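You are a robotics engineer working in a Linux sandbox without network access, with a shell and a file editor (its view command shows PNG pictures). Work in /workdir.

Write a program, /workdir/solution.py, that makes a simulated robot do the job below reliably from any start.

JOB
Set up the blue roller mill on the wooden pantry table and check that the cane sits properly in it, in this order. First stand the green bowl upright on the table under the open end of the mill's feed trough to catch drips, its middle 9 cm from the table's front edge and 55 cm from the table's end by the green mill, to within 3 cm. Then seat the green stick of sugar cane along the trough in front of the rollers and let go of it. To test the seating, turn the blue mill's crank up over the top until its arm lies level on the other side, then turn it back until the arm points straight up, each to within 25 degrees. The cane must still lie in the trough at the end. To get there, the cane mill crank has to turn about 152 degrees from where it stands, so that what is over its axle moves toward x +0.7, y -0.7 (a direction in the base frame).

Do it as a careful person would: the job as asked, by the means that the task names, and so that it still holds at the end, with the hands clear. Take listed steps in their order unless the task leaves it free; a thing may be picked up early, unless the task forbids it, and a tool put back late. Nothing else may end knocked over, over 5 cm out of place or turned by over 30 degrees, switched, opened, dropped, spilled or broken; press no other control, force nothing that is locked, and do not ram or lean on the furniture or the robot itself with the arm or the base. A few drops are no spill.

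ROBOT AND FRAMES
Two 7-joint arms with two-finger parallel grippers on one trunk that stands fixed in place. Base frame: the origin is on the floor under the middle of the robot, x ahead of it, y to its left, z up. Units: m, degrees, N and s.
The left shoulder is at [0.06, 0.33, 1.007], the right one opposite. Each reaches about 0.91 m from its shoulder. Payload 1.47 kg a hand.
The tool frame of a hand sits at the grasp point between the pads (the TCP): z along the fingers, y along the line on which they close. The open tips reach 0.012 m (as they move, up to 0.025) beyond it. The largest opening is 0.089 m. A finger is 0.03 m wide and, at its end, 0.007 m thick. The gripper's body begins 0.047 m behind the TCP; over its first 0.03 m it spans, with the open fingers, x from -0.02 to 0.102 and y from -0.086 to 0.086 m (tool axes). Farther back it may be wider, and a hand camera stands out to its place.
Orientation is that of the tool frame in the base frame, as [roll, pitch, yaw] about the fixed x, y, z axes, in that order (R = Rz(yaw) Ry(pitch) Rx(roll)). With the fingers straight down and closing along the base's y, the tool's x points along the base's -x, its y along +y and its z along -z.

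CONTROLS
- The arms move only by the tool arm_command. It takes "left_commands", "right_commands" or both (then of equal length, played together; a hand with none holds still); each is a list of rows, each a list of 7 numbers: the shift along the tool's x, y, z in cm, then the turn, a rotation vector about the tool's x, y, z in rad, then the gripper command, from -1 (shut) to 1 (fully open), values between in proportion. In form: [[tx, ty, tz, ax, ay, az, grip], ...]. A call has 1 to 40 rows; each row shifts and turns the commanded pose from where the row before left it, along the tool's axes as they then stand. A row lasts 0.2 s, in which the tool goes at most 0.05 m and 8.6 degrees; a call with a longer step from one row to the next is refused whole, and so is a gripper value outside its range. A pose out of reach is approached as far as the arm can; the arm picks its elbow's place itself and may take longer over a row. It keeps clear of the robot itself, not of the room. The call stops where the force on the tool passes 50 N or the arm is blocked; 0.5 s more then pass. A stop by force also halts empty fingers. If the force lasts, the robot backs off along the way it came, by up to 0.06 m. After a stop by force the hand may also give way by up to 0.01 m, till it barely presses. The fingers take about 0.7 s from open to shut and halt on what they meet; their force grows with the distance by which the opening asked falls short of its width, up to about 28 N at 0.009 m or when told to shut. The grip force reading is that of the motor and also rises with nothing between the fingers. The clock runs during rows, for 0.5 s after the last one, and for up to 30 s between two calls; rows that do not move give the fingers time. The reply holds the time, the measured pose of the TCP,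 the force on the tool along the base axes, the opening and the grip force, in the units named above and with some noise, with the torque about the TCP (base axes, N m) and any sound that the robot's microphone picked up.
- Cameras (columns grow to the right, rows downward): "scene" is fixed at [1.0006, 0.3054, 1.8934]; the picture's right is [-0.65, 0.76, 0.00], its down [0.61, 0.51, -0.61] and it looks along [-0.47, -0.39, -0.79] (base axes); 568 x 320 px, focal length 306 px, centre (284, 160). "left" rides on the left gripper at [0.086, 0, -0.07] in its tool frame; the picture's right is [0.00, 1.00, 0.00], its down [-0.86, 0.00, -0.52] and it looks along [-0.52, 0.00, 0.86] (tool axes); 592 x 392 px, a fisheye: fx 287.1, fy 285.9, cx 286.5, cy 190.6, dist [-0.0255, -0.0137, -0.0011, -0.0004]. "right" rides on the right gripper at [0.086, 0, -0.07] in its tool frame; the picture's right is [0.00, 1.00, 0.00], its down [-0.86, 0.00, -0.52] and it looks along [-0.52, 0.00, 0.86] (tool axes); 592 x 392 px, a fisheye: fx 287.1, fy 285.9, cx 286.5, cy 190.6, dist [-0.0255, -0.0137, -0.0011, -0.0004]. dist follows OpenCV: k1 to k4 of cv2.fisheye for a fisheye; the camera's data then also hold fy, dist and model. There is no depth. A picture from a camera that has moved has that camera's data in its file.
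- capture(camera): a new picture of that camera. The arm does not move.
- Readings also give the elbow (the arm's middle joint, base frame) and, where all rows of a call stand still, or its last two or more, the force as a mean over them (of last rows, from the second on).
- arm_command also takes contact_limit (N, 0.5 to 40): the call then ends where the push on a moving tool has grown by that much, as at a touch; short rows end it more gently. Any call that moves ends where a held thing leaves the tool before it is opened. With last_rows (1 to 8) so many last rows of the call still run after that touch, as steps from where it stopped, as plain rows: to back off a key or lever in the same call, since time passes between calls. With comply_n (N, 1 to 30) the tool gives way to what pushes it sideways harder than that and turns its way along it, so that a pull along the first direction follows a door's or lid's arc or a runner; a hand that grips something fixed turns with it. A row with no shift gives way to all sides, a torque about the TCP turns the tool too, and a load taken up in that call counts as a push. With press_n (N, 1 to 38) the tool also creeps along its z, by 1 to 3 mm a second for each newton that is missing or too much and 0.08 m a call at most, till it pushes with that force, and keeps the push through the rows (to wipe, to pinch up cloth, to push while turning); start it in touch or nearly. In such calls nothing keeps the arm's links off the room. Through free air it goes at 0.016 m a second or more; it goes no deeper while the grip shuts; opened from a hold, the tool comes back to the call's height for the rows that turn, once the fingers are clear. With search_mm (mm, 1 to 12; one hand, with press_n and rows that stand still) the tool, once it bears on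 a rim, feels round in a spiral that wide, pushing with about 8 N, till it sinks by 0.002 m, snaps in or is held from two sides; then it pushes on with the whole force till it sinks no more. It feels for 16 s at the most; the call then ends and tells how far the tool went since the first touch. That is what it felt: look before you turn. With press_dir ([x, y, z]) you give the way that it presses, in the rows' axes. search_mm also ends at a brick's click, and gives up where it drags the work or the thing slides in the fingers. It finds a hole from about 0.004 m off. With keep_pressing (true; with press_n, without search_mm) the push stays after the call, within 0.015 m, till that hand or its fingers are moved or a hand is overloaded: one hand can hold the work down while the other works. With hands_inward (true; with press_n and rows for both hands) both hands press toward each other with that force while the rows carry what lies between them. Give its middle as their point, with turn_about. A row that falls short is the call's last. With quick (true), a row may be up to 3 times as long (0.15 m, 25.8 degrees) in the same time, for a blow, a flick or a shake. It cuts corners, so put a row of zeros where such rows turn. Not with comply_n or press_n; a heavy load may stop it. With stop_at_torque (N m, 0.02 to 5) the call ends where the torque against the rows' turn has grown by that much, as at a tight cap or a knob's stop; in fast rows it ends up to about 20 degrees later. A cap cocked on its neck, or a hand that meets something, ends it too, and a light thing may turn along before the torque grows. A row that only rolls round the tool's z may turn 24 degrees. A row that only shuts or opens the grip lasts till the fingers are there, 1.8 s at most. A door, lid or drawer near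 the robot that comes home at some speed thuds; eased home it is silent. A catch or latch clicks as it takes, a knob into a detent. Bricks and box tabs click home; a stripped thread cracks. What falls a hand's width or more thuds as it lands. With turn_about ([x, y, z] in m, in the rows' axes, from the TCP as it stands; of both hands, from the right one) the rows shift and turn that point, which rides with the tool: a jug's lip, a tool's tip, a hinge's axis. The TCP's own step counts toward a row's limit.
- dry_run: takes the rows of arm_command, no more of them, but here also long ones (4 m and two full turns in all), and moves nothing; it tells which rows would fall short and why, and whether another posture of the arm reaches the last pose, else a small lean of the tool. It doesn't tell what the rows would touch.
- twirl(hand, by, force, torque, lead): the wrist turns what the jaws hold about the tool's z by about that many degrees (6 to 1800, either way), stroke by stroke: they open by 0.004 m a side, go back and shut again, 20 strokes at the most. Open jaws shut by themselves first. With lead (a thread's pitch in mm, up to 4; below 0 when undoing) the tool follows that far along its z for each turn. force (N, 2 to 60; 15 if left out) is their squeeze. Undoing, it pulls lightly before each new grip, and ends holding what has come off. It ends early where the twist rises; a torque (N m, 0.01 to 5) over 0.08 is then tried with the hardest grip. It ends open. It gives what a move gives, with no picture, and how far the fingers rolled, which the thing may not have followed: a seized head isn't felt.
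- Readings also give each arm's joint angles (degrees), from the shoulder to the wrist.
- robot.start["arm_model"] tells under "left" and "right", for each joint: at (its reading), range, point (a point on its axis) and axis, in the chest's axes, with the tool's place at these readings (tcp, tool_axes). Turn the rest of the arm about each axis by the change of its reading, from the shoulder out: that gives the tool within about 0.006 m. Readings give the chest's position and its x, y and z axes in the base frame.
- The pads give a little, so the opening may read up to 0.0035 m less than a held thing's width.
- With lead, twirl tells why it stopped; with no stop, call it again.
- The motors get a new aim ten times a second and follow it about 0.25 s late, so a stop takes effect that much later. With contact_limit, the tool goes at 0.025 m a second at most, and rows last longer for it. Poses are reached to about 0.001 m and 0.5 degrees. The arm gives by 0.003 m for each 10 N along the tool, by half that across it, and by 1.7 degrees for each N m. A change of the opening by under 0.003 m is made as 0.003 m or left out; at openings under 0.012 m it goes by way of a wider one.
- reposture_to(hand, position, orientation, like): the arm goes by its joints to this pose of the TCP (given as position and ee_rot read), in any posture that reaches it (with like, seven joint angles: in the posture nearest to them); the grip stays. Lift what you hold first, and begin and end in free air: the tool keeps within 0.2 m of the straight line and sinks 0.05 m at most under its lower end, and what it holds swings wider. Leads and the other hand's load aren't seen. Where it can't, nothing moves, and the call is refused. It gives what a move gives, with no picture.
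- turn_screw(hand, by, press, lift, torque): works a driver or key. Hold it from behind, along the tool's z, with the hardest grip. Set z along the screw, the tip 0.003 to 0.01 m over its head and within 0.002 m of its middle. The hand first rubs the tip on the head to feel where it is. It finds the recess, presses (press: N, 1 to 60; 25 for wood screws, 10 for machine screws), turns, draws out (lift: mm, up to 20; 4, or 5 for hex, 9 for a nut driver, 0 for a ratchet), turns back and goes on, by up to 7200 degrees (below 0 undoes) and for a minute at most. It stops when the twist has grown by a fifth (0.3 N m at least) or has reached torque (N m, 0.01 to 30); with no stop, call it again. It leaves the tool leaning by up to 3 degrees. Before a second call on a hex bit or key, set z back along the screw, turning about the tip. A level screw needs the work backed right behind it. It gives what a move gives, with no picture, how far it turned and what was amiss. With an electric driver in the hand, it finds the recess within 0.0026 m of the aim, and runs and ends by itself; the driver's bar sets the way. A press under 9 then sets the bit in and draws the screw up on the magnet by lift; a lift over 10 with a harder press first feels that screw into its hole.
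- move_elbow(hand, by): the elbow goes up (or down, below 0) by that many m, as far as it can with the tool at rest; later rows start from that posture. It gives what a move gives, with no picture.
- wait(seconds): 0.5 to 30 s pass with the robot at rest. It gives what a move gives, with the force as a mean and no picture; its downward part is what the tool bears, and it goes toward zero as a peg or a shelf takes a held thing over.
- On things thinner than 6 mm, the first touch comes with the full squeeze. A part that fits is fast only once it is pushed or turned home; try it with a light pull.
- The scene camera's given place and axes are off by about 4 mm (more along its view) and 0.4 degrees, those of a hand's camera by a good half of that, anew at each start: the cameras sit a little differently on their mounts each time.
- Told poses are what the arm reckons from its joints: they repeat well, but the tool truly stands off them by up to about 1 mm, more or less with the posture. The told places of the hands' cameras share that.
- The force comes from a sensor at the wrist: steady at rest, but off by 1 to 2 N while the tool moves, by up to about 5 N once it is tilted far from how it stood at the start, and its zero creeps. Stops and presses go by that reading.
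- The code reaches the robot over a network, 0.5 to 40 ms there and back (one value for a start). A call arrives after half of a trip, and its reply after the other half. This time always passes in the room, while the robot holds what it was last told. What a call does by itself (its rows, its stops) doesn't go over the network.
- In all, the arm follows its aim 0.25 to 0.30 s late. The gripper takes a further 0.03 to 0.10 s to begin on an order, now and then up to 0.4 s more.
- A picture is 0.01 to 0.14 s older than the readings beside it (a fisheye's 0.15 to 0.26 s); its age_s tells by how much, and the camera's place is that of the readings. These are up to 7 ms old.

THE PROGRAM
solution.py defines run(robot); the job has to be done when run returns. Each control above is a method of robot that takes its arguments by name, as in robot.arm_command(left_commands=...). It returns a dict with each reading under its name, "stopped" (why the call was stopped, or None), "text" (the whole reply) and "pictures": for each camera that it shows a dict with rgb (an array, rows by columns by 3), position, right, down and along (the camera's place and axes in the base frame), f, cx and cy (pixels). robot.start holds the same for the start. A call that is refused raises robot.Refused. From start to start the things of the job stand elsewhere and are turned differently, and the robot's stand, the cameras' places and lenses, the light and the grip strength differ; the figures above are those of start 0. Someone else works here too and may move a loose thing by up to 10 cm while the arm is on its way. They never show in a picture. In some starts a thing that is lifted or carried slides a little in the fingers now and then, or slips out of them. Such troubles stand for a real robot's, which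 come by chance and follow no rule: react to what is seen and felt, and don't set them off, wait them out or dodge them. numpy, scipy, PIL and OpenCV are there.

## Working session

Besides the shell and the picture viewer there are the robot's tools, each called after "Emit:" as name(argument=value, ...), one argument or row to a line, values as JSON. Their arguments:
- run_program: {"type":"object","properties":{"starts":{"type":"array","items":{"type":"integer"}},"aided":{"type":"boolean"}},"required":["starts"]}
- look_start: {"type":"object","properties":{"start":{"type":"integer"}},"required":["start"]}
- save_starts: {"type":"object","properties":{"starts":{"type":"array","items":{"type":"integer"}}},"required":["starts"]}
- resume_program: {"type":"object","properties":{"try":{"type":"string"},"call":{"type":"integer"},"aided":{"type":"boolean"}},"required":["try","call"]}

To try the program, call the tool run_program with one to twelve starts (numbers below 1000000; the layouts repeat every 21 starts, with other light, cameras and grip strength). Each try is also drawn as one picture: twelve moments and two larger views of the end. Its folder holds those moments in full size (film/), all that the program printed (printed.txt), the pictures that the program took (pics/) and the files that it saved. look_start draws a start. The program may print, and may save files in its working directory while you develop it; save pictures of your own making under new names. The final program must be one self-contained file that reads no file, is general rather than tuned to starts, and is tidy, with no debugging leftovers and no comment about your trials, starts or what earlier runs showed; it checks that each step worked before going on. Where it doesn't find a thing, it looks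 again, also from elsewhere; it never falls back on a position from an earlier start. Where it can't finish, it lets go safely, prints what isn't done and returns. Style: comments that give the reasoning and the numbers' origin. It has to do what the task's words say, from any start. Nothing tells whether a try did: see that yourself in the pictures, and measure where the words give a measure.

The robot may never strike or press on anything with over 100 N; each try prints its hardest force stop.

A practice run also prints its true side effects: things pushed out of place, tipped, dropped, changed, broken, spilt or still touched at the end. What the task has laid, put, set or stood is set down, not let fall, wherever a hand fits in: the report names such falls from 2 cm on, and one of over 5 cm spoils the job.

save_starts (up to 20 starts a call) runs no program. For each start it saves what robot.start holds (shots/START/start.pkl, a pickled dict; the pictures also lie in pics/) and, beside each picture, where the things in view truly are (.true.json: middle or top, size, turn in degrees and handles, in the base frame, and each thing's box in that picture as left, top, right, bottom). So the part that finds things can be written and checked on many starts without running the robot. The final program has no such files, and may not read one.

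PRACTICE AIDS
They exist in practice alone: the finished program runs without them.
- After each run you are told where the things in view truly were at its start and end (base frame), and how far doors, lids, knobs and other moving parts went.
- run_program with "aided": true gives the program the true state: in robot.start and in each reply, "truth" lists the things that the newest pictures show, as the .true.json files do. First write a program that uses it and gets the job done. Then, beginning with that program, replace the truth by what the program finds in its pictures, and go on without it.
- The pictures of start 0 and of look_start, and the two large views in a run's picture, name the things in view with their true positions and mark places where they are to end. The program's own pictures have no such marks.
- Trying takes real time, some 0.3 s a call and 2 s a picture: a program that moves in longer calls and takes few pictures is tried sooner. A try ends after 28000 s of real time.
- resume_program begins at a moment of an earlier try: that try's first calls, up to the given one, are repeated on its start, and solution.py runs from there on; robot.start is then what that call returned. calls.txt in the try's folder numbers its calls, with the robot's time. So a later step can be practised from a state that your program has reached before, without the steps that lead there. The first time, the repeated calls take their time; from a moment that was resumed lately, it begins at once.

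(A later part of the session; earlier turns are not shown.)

```bash
cd /workdir && wc -l dev/*.py && cat runs/007_start0/log.txt | cut -c1-260 | head -150
```

```text
   21 dev/base.py
   46 dev/cam.py
   20 dev/data.py
   41 dev/ex1.py
   24 dev/ex2.py
  158 dev/ex3.py
   32 dev/kin.py
  300 dev/p1_motion.py
  359 dev/p2_vision.py
  482 dev/p3_job.py
   77 dev/p4_dev.py
   26 dev/tv.py
   10 dev/views.py
 1596 total
survey
  #1 pic0 scene t=0.0 B[-20 141 868]t0 C[-137  219  853]y-90h31 K-62.0
 choose 0.28 (0.1s)
 choose 2.01 (0.1s)
 route 1 (0.0s)
  #2 rep r t=5.2 p [-148    3 1200] F [0.7 0.6 0.3] w 0.0889  
 begin right pen 0.00 z[ 11.  16. -98.] q[  21.   21.    6.   54.   -5.   95. -108.] (0.1s)
  #4 pic1 right t=6.2 B[-20 141 868]t0 C[-137  219  853]y-90h31 K-62.0
 survey mill[-3.4 -1.9] -0.3 place[-109.7   -4.6] bowl [-25 139 896]ax[  0   0 100] cane [-140  219  853]ax[  0 100   0] (5.3s)
stand_bowl
 choose 1.22 (1.3s)
 choose 0.99 (1.8s)
 route 1 (0.0s)
  #5 rep r t=13.6 p [-120  114  983] F [ 0.4 -0.3  0. ] w 0.0889  
  #6 arm r t=15.3 p [-120  114  984] F [-0.1 -0.3 -0.1] w 0.0399  
 begin right pen 0.00 z[ 36.  10. -93.] q[ 36.  38.  -7.  65. -16.  67. -24.] (3.2s)
  #8 pic2 right t=16.3 B[-20 141 868]t0 C[-137  219  853]y-90h31 K-62.0
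  #9 arm r t=18.5 p [-105  122  957] F [ 0.2 -0.2  0.2] w 0.0399  
  #11 pic3 right t=19.5 B[-20 141 868]t0 C[-137  219  853]y-90h31 K-62.0
  #12 arm r t=21.2 p [-97 123 938] F [-0.1 -0.1  0.2] w 0.0399  
  #14 pic4 right t=22.2 B[-20 141 868]t0 C[-137  219  853]y-90h31 K-62.0
  #15 arm r t=24.8 p [-83 127 901] F [-0.3 -0.1 -0.2] w 0.0399  
  #16 arm r t=26.5 p [-83 127 901] F [-0.1 -0.   0.2] w 0.0059  
 take [-20 143 896]ax[  0   0 100] (1.2s)
  #17 arm r t=27.6 p [-82 127 931] F [ 0.9 -0.1 -1.5] w 0.0056  
  #19 pic5 right t=28.6 B[-20 141 899]t1 C[-137  219  853]y-90h31 K-62.0
 corrected seen=True [-39 141 935]ax[  1  -7 100] shift[19.6 -2.2 -8. ] turn 0.7 (0.1s)
  #20 arm r t=31.1 p [-154   -7  923] F [-0.1 -0.3 -1.6] w 0.0059  
  #22 pic6 right t=32.1 B[-91 -10 890]t1 C[-137  219  853]y-90h31 K-62.0
 corrected seen=True [-107   -5  926]ax[ -2  -7 100] shift[17.6 -2.5 -7.4] turn 1.8 (0.2s)
  #23 arm r t=34.8 p [-156   -7  901] F [-0.1 -0.1 -1.7] w 0.0056 stopped in row 8 (right hand): the force on the tool changed by as much as was asked; the commanded pose now lies on the row's line, as far along as the tool got ["stopped in row 8 (right hand):
 lower 7.7 (0.0s)
  #24 arm r t=36.5 p [-156   -7  901] F [-0.1 -0.1  0.2] w 0.0301  
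  #25 arm r t=37.8 p [-189   -5  984] F [ 0.1 -0.4 -0.3] w 0.0301  
  #27 pic7 right t=38.8 B[-92 -10 868]t0 C[-137  219  853]y-90h31 K-62.0
FAILED the bowl doesn't stand in its place
survey
 choose 0.27 (0.1s)
 choose 2.13 (0.0s)
 route 1 (0.0s)
  #28 rep r t=42.1 p [-150    8 1200] F [-0.1 -0.   0. ] w 0.0301  
  #29 arm r t=43.8 p [-150    8 1200] F [-0.2 -0.1 -0.1] w 0.0889  
 begin right pen 0.00 z[ 11.  16. -98.] q[  26.   22.   -1.   52.   -2.   96. -109.] (0.1s)
  #31 pic8 right t=44.8 B[-92 -10 868]t0 C[-137  219  853]y-90h31 K-62.0
 survey mill[-3.4 -1.9] -0.3 place[-109.7   -4.6] bowl [-96 -11 896]ax[  0   0 100] cane [-139  220  853]ax[  0 100   0] (1.1s)
seat_cane
 choose 3.35 (0.1s)
 choose None (0.1s)
 route 2 (0.5s)
  #32 rep r t=48.5 p [-234  149 1003] F [-0.1  0.1  0.2] w 0.0889  
  #33 rep r t=49.7 p [-141  134  950] F [-0.9  0.9  1.5] w 0.0889  
  #34 arm r t=51.4 p [-140  133  949] F [-0.2 -0.1  0. ] w 0.0549  
 begin right pen 1.19 z[ -0.  50. -87.] q[ 11.  31.  18.  91.   2.  31. -22.] (0.8s)
  #36 pic9 right t=52.4 B[-92 -10 868]t0 C[-137  219  853]y-90h31 K-62.0
  #37 arm r t=54.5 p [-135  147  924] F [-0.1 -0.3  0.4] w 0.0549  
  #39 pic10 right t=55.5 B[-92 -10 868]t0 C[-137  219  853]y-90h31 K-62.0
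  #40 arm r t=57.1 p [-136  157  906] F [-0.4  0.1 -0.3] w 0.0549  
  #42 pic11 right t=58.1 B[-92 -10 868]t0 C[-137  219  853]y-90h31 K-62.0
  #43 arm r t=60.3 p [-138  170  885] F [-0.2 -0.1  0.2] w 0.0549 stopped in row 2 (right hand): the arm was blocked (forearm on something outside); the commanded pose is now the measured one ['the right forearm leant on something, up to 23 N', 'stops so far: 
FAILED the fingers met something on their way to the cane
  #44 arm r t=63.2 p [-137  140  938] F [0.1 0.  0. ] w 0.0549  ['the right forearm leant on something, up to 10 N', 'stops so far: 1']
survey
 choose 0.37 (0.1s)
 choose 2.23 (0.1s)
 route 2 (0.8s)
  #45 rep r t=65.5 p [-227  116 1026] F [-0.1 -0.3 -0.3] w 0.0549  ['stops so far: 1']
  #46 rep r t=67.4 p [-150    8 1201] F [-0.1 -0.4  0.3] w 0.0549  ['stops so far: 1']
  #47 arm r t=69.2 p [-150    8 1201] F [-0.1 -0.1  0.2] w 0.0889  ['stops so far: 1']
 begin right pen 0.00 z[ 11.  16. -98.] q[  33.   22.  -12.   51.    2.   96. -111.] (1.1s)
  #48 wai r t=70.2 p [-150    8 1201] F [-0.1 -0.   0.3] w 0.0889  ['stops so far: 1']
  #49 pic12 right t=70.2 B[-92 -10 868]t0 C[-137  219  853]y-90h31 K-62.0
 survey mill[-3.4 -1.9] -0.3 place[-109.7   -4.6] bowl [-97 -12 896]ax[  0   0 100] cane [-140  219  853]ax[  0 100   0] (2.5s)
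seat_cane
 choose 3.40 (0.2s)
 choose None (0.1s)
 route 2 (0.7s)
  #50 rep r t=74.2 p [-237  136 1120] F [ 0.  -0.3  0.7] w 0.0889  ['stops so far: 1']
  #51 rep r t=75.8 p [-140  132  950] F [-0.3 -0.3  0.2] w 0.0889  ['stops so far: 1']
  #52 arm r t=77.5 p [-140  132  950] F [-0.1 -0.1  0.5] w 0.0549  ['stops so far: 1']
 begin right pen 1.19 z[ -0.  50. -87.] q[ 15.  30.  12.  91.   8.  32. -26.] (1.1s)
  #53 wai r t=78.5 p [-140  132  949] F [-0.2 -0.2  0.3] w 0.0549  ['stops so far: 1']
  #54 pic13 right t=78.5 B[-92 -10 868]t0 C[-137  219  853]y-90h31 K-62.0
  #55 arm r t=80.7 p [-136  148  924] F [ 0.2 -0.2  0.5] w 0.0549  ['stops so far: 1']
  #56 wai r t=81.7 p [-136  148  924] F [-0.1 -0.   0.1] w 0.0549  ['stops so far: 1']
  #57 pic14 right t=81.7 B[-92 -10 868]t0 C[-137  219  853]y-90h31 K-62.0
  #58 arm r t=83.4 p [-136  158  907] F [0.1 0.3 0.6] w 0.0549  ['stops so far: 1']
  #59 wai r t=84.4 p [-136  158  906] F [-0.2 -0.1  0.1] w 0.0549  ['stops so far: 1']
  #60 pic15 right t=84.4 B[-92 -10 868]t0 C[-137  219  853]y-90h31 K-62.0
  #61 arm r t=86.9 p [-137  177  872] F [-0.1 -0.4  0.2] w 0.0549  ['stops so far: 1']
  #62 arm r t=88.7 p [-137  177  872] F [-0.   0.3  0.7] w 0.0255  ['stops so far: 1']
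 take [-136  219  853]ax[   0 -100    0] (1.3s)
  #63 arm r t=92.0 p [-136  177 1092] F [ 0.  -0.4 -0.6] w 0.0255  ['stops so far: 1']
  #64 wai r t=93.0 p [-136  177 1092] F [ 0.1 -0.4 -0.7] w 0.0255  ['stops so far: 1']
  #65 pic16 right t=93.0 B[-92 -10 868]t0 C[-136  220 1072]y-90h30 K-62.0
 corrected seen=True [-135  220 1075]ax[   0 -100   -1] shift[-1.3  1.2 -2.2] turn 0.0 (0.3s)
  #66 arm r t=97.3 p [ -67   -1 1091] F [ 0.  -0.3 -1.2] w 0.0255  ['stops so far: 1']
  #67 wai r t=98.3 p [ -67   -1 1091] F [ 0.1 -0.1 -0.7] w 0.0255  ['stops so far: 1']
  #68 pic17 right t=98.3 B[-92 -10 868]t0 C[ -25   -1 1071]y0h31 K-62.0
 corrected seen=True [ -24   -2 1075]ax[-100    0   -4] shift[ 1.7  1.1 -2.9] turn 0.0 (0.4s)
  #69 arm r t=101.3 p [ -33   -1 1074] F [-0.4 -0.1 -0.4] w 0.0255  ['stops so far: 1']
  #70 wai r t=102.3 p [ -33   -1 1074] F [-0.3 -0.1 -0.5] w 0.0255  ['stops so far: 1']
  #71 pic18 right t=102.3 B[-92 -10 868]t0 C[   9   -1 1054]y0h31 K-62.0
 corrected seen=True [   8   -3 1056]ax[-100    0   -5] shift[ 3.9  1.3 -1.2] turn 0.0 (0.3s)
  #72 arm r t=105.0 p [ -32   -1 1060] F [-0.1  0.1  0.3] w 0.0255 stopped in row 6 (right hand): the force on the tool changed by as much as was asked; the commanded pose now lies on the row's line, as far along as the tool got ['stops so far: 1', "stopped in
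 lower 1.9 (0.0s)
  #73 arm r t=106.6 p [ -32   -1 1060] F [ 0.1 -0.2  0.1] w 0.0308  ['stops so far: 1']
  #74 arm r t=107.9 p [ -62   -1 1136] F [-0.1 -0.1 -0.4] w 0.0308  ['stops so far: 1']
  #75 wai r t=108.9 p [ -63   -1 1136] F [-0.1 -0.   0.1] w 0.0308  ['stops so far: 1']
  #76 pic19 right t=108.9 B[-92 -10 868]t0 C[  11   -1 1040]y0h31 K-62.0
measure_crank
 measure_crank -60.8 (1.1s)
 seat_cane [  13   -2 1042]ax[100   0   0] (7.0s)
test_crank
 choose 0.69 (0.4s)
 route 2 (0.6s)
  #77 rep r t=113.6 p [ -49  -54 1244] F [ 0.1 -0.4  0.3] w 0.0308  ['stops so far: 1']
  #78 rep r t=115.1 p [ -52 -142 1219] F [-0.3 -0.4  0.3] w 0.0308  ['stops so far: 1']
  #79 arm r t=116.7 p [ -52 -141 1219] F [-0.3 -0.6  0.4] w 0.0549  ['stops so far: 1']
 begin right pen -0.10 z[ 50.  -0. -86.] q[ 14.  -4.   6.  88. -27.  83. 156.] (1.1s)
  #80 arm r t=120.4 p [ -11 -143 1149] F [-0.1 -0.2  0.3] w 0.0549  ['stops so far: 1']
  #81 arm r t=122.1 p [ -11 -142 1149] F [-0.4 -0.4  0.1] w 0.0217  ['stops so far: 1']
  #82 arm r t=123.6 p [   1 -142 1170] F [-4.1 -0.7 -0.1] w 0.0217  ['stops so far: 1']
  #83 arm r t=125.2 p [  18 -142 1189] F [-3.3 -0.2 -0.2] w 0.0217  ['stops so far: 1']
  #84 arm r t=126.7 p [  38 -142 1204] F [-2.5  0.2 -0.1] w 0.0217  ['stops so far: 1']
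  #85 arm r t=128.2 p [  59 -142 1215] F [-2.5 -0.4 -0.4] w 0.0217  ['stops so far: 1']
  #86 arm r t=129.7 p [  83 -142 1223] F [-2.6  0.4 -0.8] w 0.0217  ['stops so far: 1']
  #87 arm r t=131.2 p [ 108 -142 1226] F [-1.  -0.4 -0.7] w 0.0217  ['stops so far: 1']
  #88 arm r t=132.8 p [ 132 -142 1226] F [-2.6  0.2 -0.3] w 0.0217  ['stops so far: 1']
  #89 arm r t=134.3 p [ 157 -142 1221] F [-2.  -0.8 -0.4] w 0.0217  ['stops so far: 1']
  #90 arm r t=135.8 p [ 179 -142 1213] F [-1.5  1.8  2. ] w 0.0217  ['stops so far: 1']
  #91 arm r t=137.3 p [ 202 -142 1202] F [-2.  -0.   0.5] w 0.0213  ['stops so far: 1']
  #92 arm r t=138.8 p [ 221 -142 1188] F [1.1 1.6 3.4] w 0.0213  ['stops so far: 1']
  #93 arm r t=140.3 p [ 238 -142 1172] F [3.  2.5 5.2] w 0.0213  ['stops so far: 1']
  #94 arm r t=141.9 p [ 254 -142 1152] F [4.5 2.  5.3] w 0.022  ['stops so far: 1']
  #95 arm r t=143.4 p [ 266 -142 1131] F [8.1 2.8 5.5] w 0.0227  ['stops so far: 1']
  #96 arm r t=144.9 p [ 276 -142 1108] F [16.4  6.4  6.4] w 0.0231  ['stops so far: 1']
  #97 arm r t=146.5 p [ 283 -142 1080] F [16.   4.9  2.6] w 0.0241  ['stops so far: 1']
  #98 arm r t=148.0 p [ 279 -142 1100] F [-2.5 -5.9 -1.7] w 0.0245  ['stops so far: 1']
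  #99 arm r t=149.4 p [ 273 -142 1121] F [-4.  -4.7 -3.2] w 0.0255  ['stops so far: 1']
  #100 arm r t=150.9 p [ 263 -142 1141] F [-5.8 -4.9 -4.7] w 0.0252  ['stops so far: 1']
  #101 arm r t=152.4 p [ 249 -142 1159] F [-7.1 -6.6 -7.2] w 0.0234  ['stops so far: 1']
  #102 arm r t=153.8 p [ 231 -142 1174] F [-6.7 -4.9 -8.8] w 0.022  ['stops so far: 1']
  #103 arm r t=155.4 p [ 213 -142 1185] F [ -5.6  -3.7 -11.5] w 0.0171  ['stops so far: 1']
  #104 arm r t=156.9 p [ 191 -142 1194] F [ -3.9  -2.8 -16.1] w 0.0161  ['stops so far: 1']
FAILED the crank isn't in the hand
  #105 arm r t=158.8 p [ 191 -142 1194] F [0.  0.  0.2] w 0.036  ['stops so far: 1']
  #106 arm r t=161.3 p [ 156 -141 1241] F [-0.1 -0.2 -0.1] w 0.036  ['stops so far: 1']
survey
 choose 0.29 (0.1s)
 choose 2.06 (0.1s)
```

```bash
cd /workdir && cat dev/p3_job.py
```

```text
# ---------------------------------------------------------------------------------- moving

class Failed(Exception):
    """A step did not work; it may be begun anew from a fresh look."""


class Hand:
    """One arm's controls and its latest readings."""

    def __init__(self, robot, name):
        self.robot, self.name, self.arm = robot, name, Arm(robot.start, name)
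        self.opening = FULL_OPENING             # as asked; width is as measured
        self.read(robot.start)
        self.aim = self.pose                    # as asked: rows count from it, not from the measured pose

    def read(self, reply):
        position, angles, joints, force, self.width = (
            reply[f"{self.name}_{key}"] for key in ("position", "ee_rot", "joint angles", "wrist_force", "gripper_width"))
        self.pose = np.array(position), Rotation.from_euler("xyz", angles, degrees=True).as_matrix()
        self.joints, self.force = np.radians(joints), np.array(force)
        return reply.get("stopped")

    def look(self):
        self.read(self.robot.wait(seconds=0.5))             # the picture lags by up to 0.26 s
        return View(self.robot.capture(camera=self.name)["pictures"][self.name], self.pose, self.width)

    def command(self, rows, **limits):
        rows = [[*map(float, row), float(2 * self.opening / FULL_OPENING - 1)] for row in rows]
        return self.read(self.robot.arm_command(**{f"{self.name}_commands": rows}, **limits))

    def grip(self, opening):
        if opening != self.opening:
            self.opening = opening
            if self.command(np.zeros((4, 6))):              # the fingers take 0.7 s and may begin late
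                self.aim = self.pose

    def move(self, poses, step=0.025, **limits):
        """Go through the poses on straight lines. Returns why the hand didn't get there, or None."""
        rows = []
        for pose in poses:
            spin = Rotation.from_matrix(self.aim[1].T @ pose[1]).magnitude()
            count = max(1, np.linalg.norm(pose[0] - self.aim[0]) / step, spin / np.radians(6))   # 8.6 are allowed
            for after in between(self.aim, pose, int(np.ceil(count))):
                position, axes = self.aim
                rows.append([*(100 * (after[0] - position) @ axes), *Rotation.from_matrix(axes.T @ after[1]).as_rotvec()])
                self.aim = after
        stopped = None
        while rows and not stopped:
            stopped, rows = self.command(rows[:40], **limits), rows[40:]
        if not stopped and np.linalg.norm(self.pose[0] - self.aim[0]) > 0.015:      # more than the arm's give
            stopped = "out of reach"
        if stopped:
            self.aim = self.pose
        return stopped

    def assume(self, posture):
        """Go by the joints to this posture."""
        position, axes, _, _ = self.arm.forward(posture[None])
        angles = Rotation.from_matrix(axes[0]).as_euler("xyz", degrees=True)
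        try:
            stopped = self.read(self.robot.reposture_to(hand=self.name, position=position[0].tolist(),
                                                        orientation=angles.tolist(), like=np.degrees(posture).tolist()))
        except self.robot.Refused as refusal:
            raise Failed(f"a move was refused: {refusal}") from refusal
        self.aim = self.pose
        if stopped:
            raise Failed(f"a move was stopped: {stopped}")


# The hand's camera in the tool frame, from the robot's description: its place, and right, down, along.
LENS = np.array([0.086, 0, -0.07])
LENS_AXES = np.column_stack([[0, 1, 0], unit([-0.86, 0, -0.52]), unit([-0.52, 0, 0.86])])

# Lookouts in the mill's frame: where the camera is held and what it is aimed at. The overview is in
# line with the trough and takes in the mill, both edges of the table and what lies between.
OVERVIEW = ((-0.24, 0.0, 1.26), (0.0, 0.05, 0.95))
CRANK_VIEW = ((-0.18, 0.03, 1.26), (0.08, -0.08, 1.12))
SIDE_VIEWS = [((-0.18, 0.22, 1.22), (0.04, 0.22, TABLE_Z)), ((-0.24, -0.18, 1.3), (0.02, -0.2, TABLE_Z))]

UNDER_TROUGH = np.array([-0.105, 0.0, TABLE_Z])     # where the task's two measures meet, by the table's size
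CANE_X = 0.01               # the seated cane's middle: its front end is then 14 mm short of the rollers
BOWL_TILT = np.radians(22)  # the slope of the bowl's wall: pads at this lean hold it level
STAND_OFF = 0.09            # a grasp begins this far back, where the camera sees the thing past the fingers
ATTEMPTS = 10

# The openings that the pads read on each thing: its width less their give, with 3 to 4 mm either way.
HOLDING = {Bowl: (0.003, 0.014), Cane: (0.021, 0.03), Crank: (0.017, 0.027)}

# One way to do a step: what speaks against it, the poses to be checked, how to grip and where to put down.
Option = namedtuple("Option", "penalty path grip put", defaults=(None, None))


def camera_pose(eye, target, down):
    """The tool's pose that aims its camera, with the picture's down as near as can be to this direction."""
    down, left, along = tool_axes(target - eye, down).T
    axes = np.column_stack([-left, down, along]) @ LENS_AXES.T
    return eye - axes @ LENS, axes


def bowl_grip(toward, tilt, side, bowl):
    """A pinch on the rim's near side, the fingers leaning along the wall and the camera to one side."""
    z = leaning(toward, tilt)
    return bowl.centre - (BOWL_RADIUS - 0.002) * toward - 0.005 * z, tool_axes(z, side * np.cross(UP, toward))


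def cane_grip(toward, tilt, back, cane):
    """A grip behind the middle, leaning so that the hand stays clear of the mill.

    The tips (0.024 beyond the TCP, 0.03 wide) reach 9.5 mm under the cane's axis: deep enough to hold
    it, while they still clear the table, and the trough's floor, by 3.5 mm.
    """
    toward = unit(cane.axis * (cane.axis @ toward))
    z = leaning(toward, tilt)
    tips = cane.centre - back * toward + (0.015 * np.sin(tilt) - 0.0095) * UP
    return tips - 0.024 * z, tool_axes(z, toward)


def crank_grip(mill, tilts, angle):
    """A grip across the handle from above. The hand leans further as the crank goes over, as far
    as the wall allows, so that the handle has less to turn in the pads."""
    z = leaning(mill.inward, np.interp(angle, [-1.1, LEVEL], tilts))
    return mill.base(crank_point(angle, HANDLE_Y - 0.005)) - 0.003 * z, tool_axes(z, -mill.along)


def steps_of(angles, size):
    """The angles with even steps of at most this size filled in."""
    legs = [np.linspace(a, b, 2 + int(abs(b - a) / size))[1:] for a, b in zip(angles, angles[1:])]
    return np.concatenate([angles[:1], *legs])


# ---------------------------------------------------------------------------------- the job

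class Job:
    def __init__(self, robot):
        self.robot, self.rng = robot, np.random.default_rng(0)
        self.hands = [Hand(robot, "right"), Hand(robot, "left")]
        self.hand = self.hands[0]               # the one at work; the other stays in its starting posture
        self.mill = self.place = self.bowl = self.cane = self.crank = None
        self.been_level = self.tested = False
        self.held = self.held_at = None         # the thing in the hand, as it was with the hand at that pose
        self.trail = []                         # the poses since the hand closed in on something

    # ---- what is done

    def bowl_stands(self, within=0.022):
        """The task allows 3 cm; the rest is left for the errors of seeing the bowl and its place."""
        return self.bowl is not None and np.linalg.norm((self.bowl.centre - self.place)[:2]) < within

    def cane_in_trough(self):
        return self.cane is not None and self.cane.centre[2] > TROUGH_Z

    def cane_seated(self):
        return self.cane_in_trough() and abs(self.mill.local(self.cane.centre)[0] - CANE_X) < 0.018

    def undone(self):
        steps = (("standing the bowl under the trough", self.bowl_stands()),
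                 ("seating the cane", self.cane_seated()), ("turning the crank over and back", self.tested))
        return [step for step, done in steps if not done]

    # ---- getting about

    def space(self, hand, without=None):
        other = self.hands[hand is self.hands[0]].arm
        centres, radii = other.balls(other.home[None], FULL_OPENING)
        mast = np.array([[-0.03, 0, z] for z in np.arange(0.75, 1.8, 0.07)])
        balls = [(centres[0], radii + 0.02), (mast, 0.06)]
        balls += [thing.balls() for thing in (self.bowl, self.cane, self.crank) if thing not in (None, without)]
        boxes = FRAME_BOXES + [ROLLER_BOX] + ROOM_BOXES + (CRANK_BOXES if self.crank is None else [])
        return Space(hand.arm, self.mill, boxes, balls, self.rng)

    def travel(self, posture):
        route = self.space(self.hand).route(self.hand.joints, posture, self.hand.opening)
        if route is None:
            raise Failed("the arm has no free way")
        for stop in route:
            self.hand.assume(stop)

    def begin(self, options, opening, without=None):
        """Bring the better hand to the start of the best option, and return that option."""
        plans = []
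        for hand in self.hands:
            near = [option for option in options
                    if max(np.linalg.norm(p - hand.arm.points[0]) for p, _ in option.path) < 0.92]      # its reach
            best = near and self.space(hand, without).choose(
                [option.path for option in near], [option.penalty for option in near], hand.joints, opening)
            if best:
                plans.append((best[0] + 0.5 * (hand is not self.hand), hand, near[best[1]], best[2]))
        if not plans:
            raise Failed("neither arm has room for the next move")
        _, hand, option, posture = min(plans, key=lambda plan: plan[0])
        if hand is not self.hand:
            self.travel(self.hand.arm.home)
            self.hand = hand
        self.travel(posture)
        hand.grip(opening)
        return option

    # ---- looking

    def views_from(self, lookouts):
        """A view from each lookout, or from near it, that an arm can reach."""
        for eye, target in lookouts:
            options = []
            for *offset, down in itertools.product((0, -0.05, -0.1), (0, -0.06), (0, -0.05), (1, -1)):
                # With the camera on the robot's side, the fingers don't hide the table's edge.
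                pose = camera_pose(self.mill.base(np.add(eye, offset)), self.mill.base(target), down * self.mill.inward)
                options.append(Option(10 * np.linalg.norm(offset) + 1 - down, [pose]))
            try:
                self.begin(options, FULL_OPENING)
            except Failed:
                continue
            yield self.hand.look()

    def first_views(self):
        """Views for as long as nothing is known of the room: the hands only turn where they stand."""
        yield View(self.robot.capture(camera="scene")["pictures"]["scene"])
        for hand in self.hands:
            position, axes = start = hand.aim
            views = []
            for yaw in np.radians([-40, 0, 40]):
                hand.move([(position, turn(yaw * UP) @ turn([0, -0.4, 0]) @ axes)])
                views.append(hand.look())
            hand.move([start])
            yield from views

    def survey(self):
        """Measure the mill from near by and find bowl and cane, from further lookouts if need be."""
        self.mill = self.mill or next(filter(None, map(find_mill, self.first_views())), None)
        if self.mill is None:
            raise Failed("the blue mill isn't to be seen")
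        bowl = cane = None
        for view in self.views_from([OVERVIEW] + SIDE_VIEWS):
            mill = refit_mill(view, self.mill, 0.03)
            if self.place is None:
                mill = mill or find_mill(view)
                if mill is None:
                    continue
                mill = refit_mill(view, mill) or mill
                self.mill = Frame(*mill.values[:3])
                # The place is given twice, by the trough and by the table's edges; they check each other.
                self.place, measured = self.mill.base(UNDER_TROUGH), find_bowl_place(view, mill)
                if measured is not None and np.linalg.norm(measured - self.place) < 0.03:
                    self.place = (self.place + measured) / 2
            mill = mill or self.mill
            bowl = bowl or find_bowl(view, mill)
            cane = cane or find_cane_in_trough(view, mill) or find_cane(view, mill)
            if bowl and cane:
                break
        else:
            if self.place is None:
                raise Failed("the blue mill can't be measured from near by")
            view = View(self.robot.capture(camera="scene")["pictures"]["scene"])
            bowl, cane = bowl or find_bowl(view, self.mill), cane or find_cane(view, self.mill)
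        self.bowl, self.cane = bowl, cane

    def measure_crank(self, views):
        for view in views:
            crank = find_crank(view, refit_mill(view, self.mill) or self.mill)
            if crank:
                self.crank = Crank([*self.mill.values, crank.angle])
                return
        raise Failed("the crank isn't to be seen")

    # ---- handling

    def check_hold(self, kind):
        low, high = HOLDING[kind]
        if not low < self.hand.width < high:
            self.held = None
            raise Failed(f"the {kind.name} isn't in the hand")

    def close_on(self, kind, pose):
        self.trail = [pose]
        if self.hand.move([pose], contact_limit=5):
            raise Failed(f"the fingers met something on their way to the {kind.name}")
        self.hand.grip(0)
        self.check_hold(kind)

    def take(self, thing, grip, find):
        """Close in on a loose thing. It is found anew on the way, as someone may have moved it."""
        for gap in (0.06, 0.04, None):
            seen = find(self.hand.look(), self.mill)
            if seen is None or np.linalg.norm(grip(seen)[0] - grip(thing)[0]) > 0.02:
                raise Failed(f"the {thing.name} isn't where it was")
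            thing = seen
            if gap:
                self.trail = [grip(thing)]
                if self.hand.move([backed(grip(thing), gap)], contact_limit=8):
                    raise Failed(f"the hand met something on its way to the {thing.name}")
        self.close_on(type(thing), grip(thing))
        self.held, self.held_at = thing, self.hand.pose

    def carry(self, poses, **limits):
        stopped = self.hand.move(poses, step=0.02, **limits)
        self.check_hold(type(self.held))
        if stopped:
            raise Failed(f"the {self.held.name} met something on its way")
        self.trail += poses

    def corrected(self, put, goal, view):
        """The pose near the planned one that brings the held thing, as the view shows it, onto the goal."""
        kind = type(self.held)
        self.check_hold(kind)
        expected = self.held.carried(self.held_at, self.hand.pose).values
        seen = best_match(view, [kind(fit([kind], view, expected, [0.015] * 3 + [0.2] * 3, reach)) for reach in (0.015, 0.045)])
        if seen:
            self.held, self.held_at = seen, self.hand.pose
        axis = self.held.carried(self.held_at, put).axis
        spin = np.cross(axis, goal.axis) * np.sign(axis @ goal.axis)
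        sine = np.linalg.norm(spin) + 1e-9
        excess = max(np.arcsin(min(sine, 1)) - np.radians(3), 0)        # one view tells a lean to 3 degrees
        put = put[0], turn(spin / sine * excess) @ put[1]
        return shifted(put, goal.centre - self.held.carried(self.held_at, put).centre)

    def lower(self, put):
        """Go down until the held thing bears on something; returns how far above put that is."""
        for _ in range(2):                      # the sensor's noise may pass for a touch, but hardly twice
            self.hand.move([shifted(put, -0.012 * UP)], step=0.004, contact_limit=3)
            height = self.hand.pose[0][2] - put[0][2]
            if height < 0.009:
                break
        return height

    def release(self, opening, way_out):
        self.hand.grip(opening)
        self.held, self.trail = None, []
        self.hand.move(way_out)

    def let_go(self):
        """Leave an unfinished step: set a held thing down where it was taken, open and draw back."""
        if self.held is not None:
            self.hand.move(self.trail[:0:-1], step=0.02)
            self.lower(self.trail[0])
        if self.trail:
            squeezing = self.hand.opening == 0 and self.hand.width > 0.002
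            self.hand.grip(min(self.hand.width + 0.02, FULL_OPENING) if squeezing else self.hand.opening)
            self.hand.move([backed(self.hand.pose, 0.06)], contact_limit=10)
        self.held, self.trail = None, []

    # ---- the three steps

    def stand_bowl(self):
        if self.bowl is None:
            raise Failed("the bowl isn't to be seen upright on the table")
        goal, lift = Bowl([*(self.place + BOWL_HEIGHT * UP), *UP]), 0.03 * UP       # just clears the lying cane
        # The bowl first comes forward, to 3.5 cm in front of the mill's legs, and only then goes across.
        forward = min(-0.02 - self.mill.local(self.bowl.centre)[0], 0) * self.mill.inward
        options = []
        for first, tilt, side, last in itertools.product(range(-30, 121, 15), (0, 10, 20, 30), (1, -1), (0, 25, 50)):
            # A stronger lean reaches farther, but tips the bowl by as much until it is levelled again.
            grip = partial(bowl_grip, heading(self.mill.yaw + np.radians(first)), BOWL_TILT + np.radians(tilt), side)
            put = bowl_grip(heading(self.mill.yaw + np.radians(last)), BOWL_TILT, side, goal)
            at = grip(self.bowl)
            clear = shifted(at, lift + forward)
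            path = [backed(at, STAND_OFF), backed(at, 0.04), at] + between(shifted(at, 0.4 * lift), clear, 2)
            path += between(clear, shifted(put, lift), 6) + [put, backed(put, STAND_OFF)]
            options.append(Option(0.06 * tilt, path, grip, put))
        option = self.begin(options, 0.04, without=self.bowl)

        self.take(self.bowl, option.grip, find_bowl)
        self.bowl, at = None, self.trail[0]
        self.carry([shifted(at, 0.4 * lift), shifted(at, lift + forward)])
        self.carry([shifted(self.corrected(option.put, goal, self.hand.look()), lift)])
        if self.lower(self.corrected(option.put, goal, self.hand.look())) > 0.018:
            raise Failed("the bowl doesn't come down on the table")
        self.release(0.03, [backed(self.hand.pose, STAND_OFF)])
        self.bowl = find_bowl(self.hand.look(), self.mill)
        if not self.bowl_stands(within=0.015):
            raise Failed("the bowl doesn't stand in its place")

    def seat_cane(self):
        if self.cane is None:
            raise Failed("the cane isn't to be seen on the table or in the trough")

        def goal(mill):
            return Cane([*mill.base([CANE_X, 0, TROUGH_Z + CANE_RADIUS]), *mill.inward])

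        # The cane rises in front of the mill and beside the trough, where its whole length has room to
        # turn. It comes over the trough 18 mm above the walls and 3 cm farther from the rollers.
        x, y, _ = self.mill.local(self.cane.centre)
        aside = min(-0.06 - x, 0) * self.mill.inward + np.copysign(max(0.15 - abs(y), 0), y) * self.mill.along
        ways = [0.04 * UP, aside + 0.06 * UP, aside + 0.22 * UP]
        over = 0.035 * UP - 0.03 * self.mill.inward
        options = []
        for sign, tilt, back in itertools.product((1, -1), np.radians([22, 30, 38, 46]), (0.03, 0.045)):
            # The nearer to the middle and the more upright the grip, the less the cane's weight turns it.
            grip = partial(cane_grip, sign * self.cane.axis, tilt, back)
            at, put = grip(self.cane), cane_grip(self.mill.inward, tilt, back, goal(self.mill))
            low, clear, high = (shifted(at, way) for way in ways)
            path = [backed(at, STAND_OFF), backed(at, 0.04), at, low, clear] + between(clear, high, 3)
            path += between(high, shifted(put, over), 8) + [put, backed(shifted(put, 0.025 * UP), 0.06)]
            options.append(Option(1.7 * tilt + 10 * back, path, grip, put))
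        option = self.begin(options, 0.055, without=self.cane)

        self.take(self.cane, option.grip, find_cane)
        self.cane, at = None, self.trail[0]
        self.carry([shifted(at, way) for way in ways])
        self.carry([shifted(self.corrected(option.put, goal(self.mill), self.hand.look()), over)])

        # With the cane between them the tips have 4 mm to each wall. Cane and trough are taken from
        # the same picture, so that the camera's own error drops out.
        def aligned():
            view = self.hand.look()
            mill = refit_mill(view, self.mill) or self.mill
            return self.corrected(option.put, goal(Frame(*mill.values[:3])), view)

        for _ in range(3):
            self.carry([shifted(aligned(), 0.018 * UP)], contact_limit=5)
            height = self.lower(aligned())
            if height < 0.009:                  # on the walls, the tips would stand 13 mm too high
                break
            self.carry([shifted(self.hand.pose, 0.015 * UP)])
        else:
            raise Failed("the cane doesn't go into the trough")
        above = shifted(self.hand.pose, 0.025 * UP)
        self.release(0.031, [above, backed(above, 0.06)])       # wider, the tips would press on the walls
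        view = self.hand.look()
        self.cane = find_cane_in_trough(view, refit_mill(view, self.mill) or self.mill)
        if not self.cane_seated():
            raise Failed("the cane doesn't lie in its place in the trough")
        self.measure_crank(itertools.chain([view], self.views_from([CRANK_VIEW, OVERVIEW])))

    def test_crank(self):
        if self.crank is None:
            self.measure_crank(self.views_from([CRANK_VIEW, OVERVIEW]))
        # From the trough's side the way to LEVEL leads over the top.
        angles = steps_of([self.crank.angle] + ([] if self.been_level else [LEVEL]) + [UPRIGHT], np.radians(10))
        options = []
        for tilts in itertools.product(np.radians([-30, -15, 0, 15, 30]), np.radians([20, 30, 40, 50])):
            grip = partial(crank_grip, self.mill, tilts)
            path = [backed(grip(angles[0]), 0.08), *map(grip, angles), backed(grip(UPRIGHT), 0.04), backed(grip(UPRIGHT), 0.07)]
            options.append(Option(0.6 * (tilts[0] - tilts[1]), path, grip))
        grip = self.begin(options, 0.055, without=self.crank).grip

        hand, slack, unloaded = self.hand, np.zeros(3), self.hand.force
        self.close_on(Crank, grip(angles[0]))
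        for before, angle in zip(angles, angles[1:]):
            # The axle's place is known to a few mm, and the handle creeps in the pads. So the hand gives
            # way, by about the arm's own 0.2 mm for each N, to any force that doesn't turn the crank.
            push, tangent = hand.force - unloaded, np.cross(self.mill.along, self.crank.axis)
            slack += 0.0002 * (push - (push @ tangent) * tangent)
            slack /= max(1, np.linalg.norm(slack) / 0.015)
            stopped = hand.move([shifted(grip(a), slack) for a in np.linspace(before, angle, 4)[1:]], contact_limit=25)
            self.crank = None                   # unknown, unless the handle has come along
            self.check_hold(Crank)
            if stopped:
                raise Failed("the crank doesn't turn freely")
            self.crank = Crank([*self.mill.values, angle])
            self.been_level |= angle == LEVEL   # the pads on the handle place it to within 10 degrees
        self.release(0.05, [backed(hand.pose, 0.07)])
        self.measure_crank(self.views_from([CRANK_VIEW, OVERVIEW] + SIDE_VIEWS))
        self.tested = abs(self.crank.angle - UPRIGHT) < np.radians(15)      # the task allows 25

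    def advance(self):
        """Look everything over and do, in their order, the steps that are open. True if none was."""
        self.survey()
        if not self.undone():
            return True
        if not self.bowl_stands():
            self.stand_bowl()
        if not self.cane_seated():
            self.been_level = self.tested = False       # a test only counts for the cane as it lies
            self.seat_cane()
        if not self.tested:
            self.test_crank()
        return False


def run(robot):
    job, trouble = Job(robot), None
    for _ in range(ATTEMPTS):
        try:
            if job.advance():
                print("Done: the bowl stands in its place, the cane lies in the trough, the crank went over and back.")
                return
        except Failed as failure:
            trouble = failure
        finally:
            job.let_go()
    print(f"Not done: {', '.join(job.undone()) or 'the last look over the work'}. Last trouble: {trouble}.")
```

```bash
cd /workdir && cat runs/007_start0/log.txt | cut -c1-220 | tail -n +151 | grep -v "^ choose\|^ route" | sed "s/\['stops so far: 1'\]//" | head -90
```

```text
  #107 rep r t=164.0 p [  39  -63 1336] F [-0.2 -0.1  0.1] w 0.036  
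  #108 rep r t=168.4 p [-151    8 1201] F [ 0.2 -0.2 -0.2] w 0.036  
  #109 arm r t=170.1 p [-151    8 1201] F [ 0.3 -0.1  0.2] w 0.0886  
 begin right pen 0.00 z[ 11.  16. -98.] q[  27.   22.   -2.   51.   -2.   96. -109.] (0.9s)
  #110 wai r t=171.1 p [-151    8 1201] F [ 0.3 -0.3  0. ] w 0.0886  
  #111 pic20 right t=171.1 B[-92 -10 868]t0 C[  11   -1 1040]y0h31 K19.6
 survey mill[-3.4 -1.9] -0.3 place[-109.7   -4.6] bowl [-96 -11 896]ax[  0   0 100] cane [  73   -2 1043]ax[100   0   0] (1.9s)
seat_cane
FAILED neither arm has room for the next move
survey
  #112 rep r t=173.3 p [-151    8 1201] F [ 0.2 -0.4  0. ] w 0.0886  
 begin right pen 0.00 z[ 11.  16. -98.] q[  27.   22.   -2.   51.   -2.   96. -109.] (0.2s)
  #113 wai r t=174.4 p [-151    8 1201] F [ 0.1 -0.1  0.3] w 0.0886  
  #114 pic21 right t=174.4 B[-92 -10 868]t0 C[  11   -1 1040]y0h31 K19.6
 survey mill[-3.4 -1.9] -0.3 place[-109.7   -4.6] bowl [-97 -11 896]ax[  0   0 100] cane [  74   -2 1043]ax[100   2   0] (0.9s)
seat_cane
FAILED neither arm has room for the next move
survey
  #115 rep r t=176.1 p [-151    8 1201] F [ 0.1 -0.4  0.1] w 0.0886  
 begin right pen 0.00 z[ 11.  16. -98.] q[  27.   22.   -2.   51.   -2.   96. -109.] (0.1s)
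  #116 wai r t=177.1 p [-151    8 1201] F [ 0.1 -0.3  0.1] w 0.0886  
  #117 pic22 right t=177.1 B[-92 -10 868]t0 C[  11   -1 1040]y0h31 K19.6
 survey mill[-3.4 -1.9] -0.3 place[-109.7   -4.6] bowl [-96 -11 896]ax[  0   0 100] cane [  73   -2 1044]ax[100   0   0] (0.7s)
seat_cane
FAILED neither arm has room for the next move
survey
  #118 rep r t=178.6 p [-151    8 1201] F [ 0.1 -0.1  0.1] w 0.0886  
 begin right pen 0.00 z[ 11.  16. -98.] q[  27.   22.   -2.   51.   -2.   96. -109.] (0.1s)
  #119 wai r t=179.6 p [-151    8 1201] F [ 0.3 -0.1 -0.1] w 0.0886  
  #120 pic23 right t=179.6 B[-92 -10 868]t0 C[  11   -1 1040]y0h31 K19.6
 survey mill[-3.4 -1.9] -0.3 place[-109.7   -4.6] bowl [-96 -11 896]ax[  0   0 100] cane [  74   -2 1043]ax[100   0   0] (0.9s)
seat_cane
FAILED neither arm has room for the next move
survey
  #121 rep r t=181.5 p [-151    8 1201] F [0.3 0.  0.1] w 0.0886  
 begin right pen 0.00 z[ 11.  16. -98.] q[  27.   22.   -2.   51.   -2.   96. -109.] (0.2s)
  #122 wai r t=182.5 p [-151    8 1201] F [ 0.2 -0.1  0.1] w 0.0886  
  #123 pic24 right t=182.5 B[-92 -10 868]t0 C[  11   -1 1040]y0h31 K19.6
 survey mill[-3.4 -1.9] -0.3 place[-109.7   -4.6] bowl [-96 -12 896]ax[  0   0 100] cane [  70   -2 1043]ax[100  -1   0] (1.1s)
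seat_cane
  #124 rep r t=187.6 p [-191   30 1108] F [-0.1 -0.1  0.4] w 0.0889  
  #125 rep r t=189.6 p [ -45   -2 1132] F [0.4 0.1 0.1] w 0.0886  
  #126 arm r t=191.3 p [ -45   -2 1133] F [0.2 0.1 0.4] w 0.0542  
 begin right pen 1.58 z[ 62.  -0. -79.] q[ 35.  18. -10.  77. -34.  74.  78.] (1.1s)
  #127 wai r t=192.3 p [ -45   -2 1133] F [ 0.1 -0.1  0.3] w 0.0542  
  #128 pic25 right t=192.3 B[-92 -10 868]t0 C[  11   -1 1040]y0h31 K19.6
FAILED the cane isn't where it was
survey
  #129 rep r t=195.9 p [-158   37 1166] F [ 0.2 -0.2  0.4] w 0.0542  
  #130 rep r t=198.9 p [-150    9 1200] F [-0.2 -0.4 -0.2] w 0.0542  
  #131 arm r t=200.7 p [-150    9 1200] F [-0.1 -0.2  0.2] w 0.0886  
 begin right pen 0.00 z[ 11.  16. -98.] q[  26.   22.    0.   51.   -3.   96. -109.] (0.9s)
  #132 wai r t=201.7 p [-150    9 1200] F [-0.1 -0.2  0.3] w 0.0886  
  #133 pic26 right t=201.7 B[-92 -10 868]t0 C[  11   -1 1040]y0h31 K19.6
 survey mill[-3.4 -1.9] -0.3 place[-109.7   -4.6] bowl [-96 -11 896]ax[  0   0 100] cane [  67   -2 1043]ax[100   0   0] (1.9s)
seat_cane
  #134 rep r t=205.8 p [-160   54 1213] F [ 0.4 -0.1  0.6] w 0.0889  
  #135 rep r t=208.9 p [ -33   -3 1132] F [-0.1 -0.2  0.2] w 0.0886  
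  #136 arm r t=210.8 p [ -33   -3 1132] F [ 0.2 -0.2  0.2] w 0.0542  
 begin right pen 1.43 z[ 62.   0. -79.] q[ 31.  19.  -6.  76. -35.  74.  77.] (1.2s)
  #137 wai r t=211.9 p [ -33   -3 1132] F [ 0.1 -0.2  0.2] w 0.0542  
  #138 pic27 right t=211.9 B[-92 -10 868]t0 C[  11   -1 1040]y0h31 K19.6
FAILED the cane isn't where it was
survey
  #139 rep r t=216.6 p [-119   21 1230] F [-0.2 -0.4  0.3] w 0.0542  
  #140 rep r t=218.4 p [-150    8 1201] F [ 0.3 -0.1  0.5] w 0.0542  
  #141 arm r t=220.1 p [-150    9 1200] F [ 0.1 -0.1  0.5] w 0.0886  
 begin right pen 0.00 z[ 11.  16. -98.] q[  24.   22.    4.   51.   -4.   96. -108.] (0.9s)
  #142 wai r t=221.1 p [-150    9 1200] F [ 0.1 -0.1  0.4] w 0.0886  
  #143 pic28 right t=221.1 B[-92 -10 868]t0 C[  11   -1 1040]y0h31 K19.6
 survey mill[-3.4 -1.9] -0.3 place[-109.7   -4.6] bowl [-96 -11 896]ax[  0   0 100] cane [  71   -3 1043]ax[100  -3   0] (1.8s)
seat_cane
  #144 rep r t=226.0 p [-158   52 1224] F [ 0.  -0.3  0.6] w 0.0889  
  #145 rep r t=228.4 p [ -44    0 1133] F [0.3 0.1 0.7] w 0.0889  
  #146 arm r t=230.2 p [ -44    0 1133] F [0.  0.  0.7] w 0.0549  
 begin right pen 1.58 z[ 62.  -1. -79.] q[ 30.  19.  -3.  75. -36.  76.  79.] (1.2s)
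  #147 wai r t=231.2 p [ -44    0 1133] F [0.1 0.  0.8] w 0.0549  
  #148 pic29 right t=231.2 B[-92 -10 868]t0 C[  11   -1 1040]y0h31 K19.6
FAILED the cane isn't where it was
```

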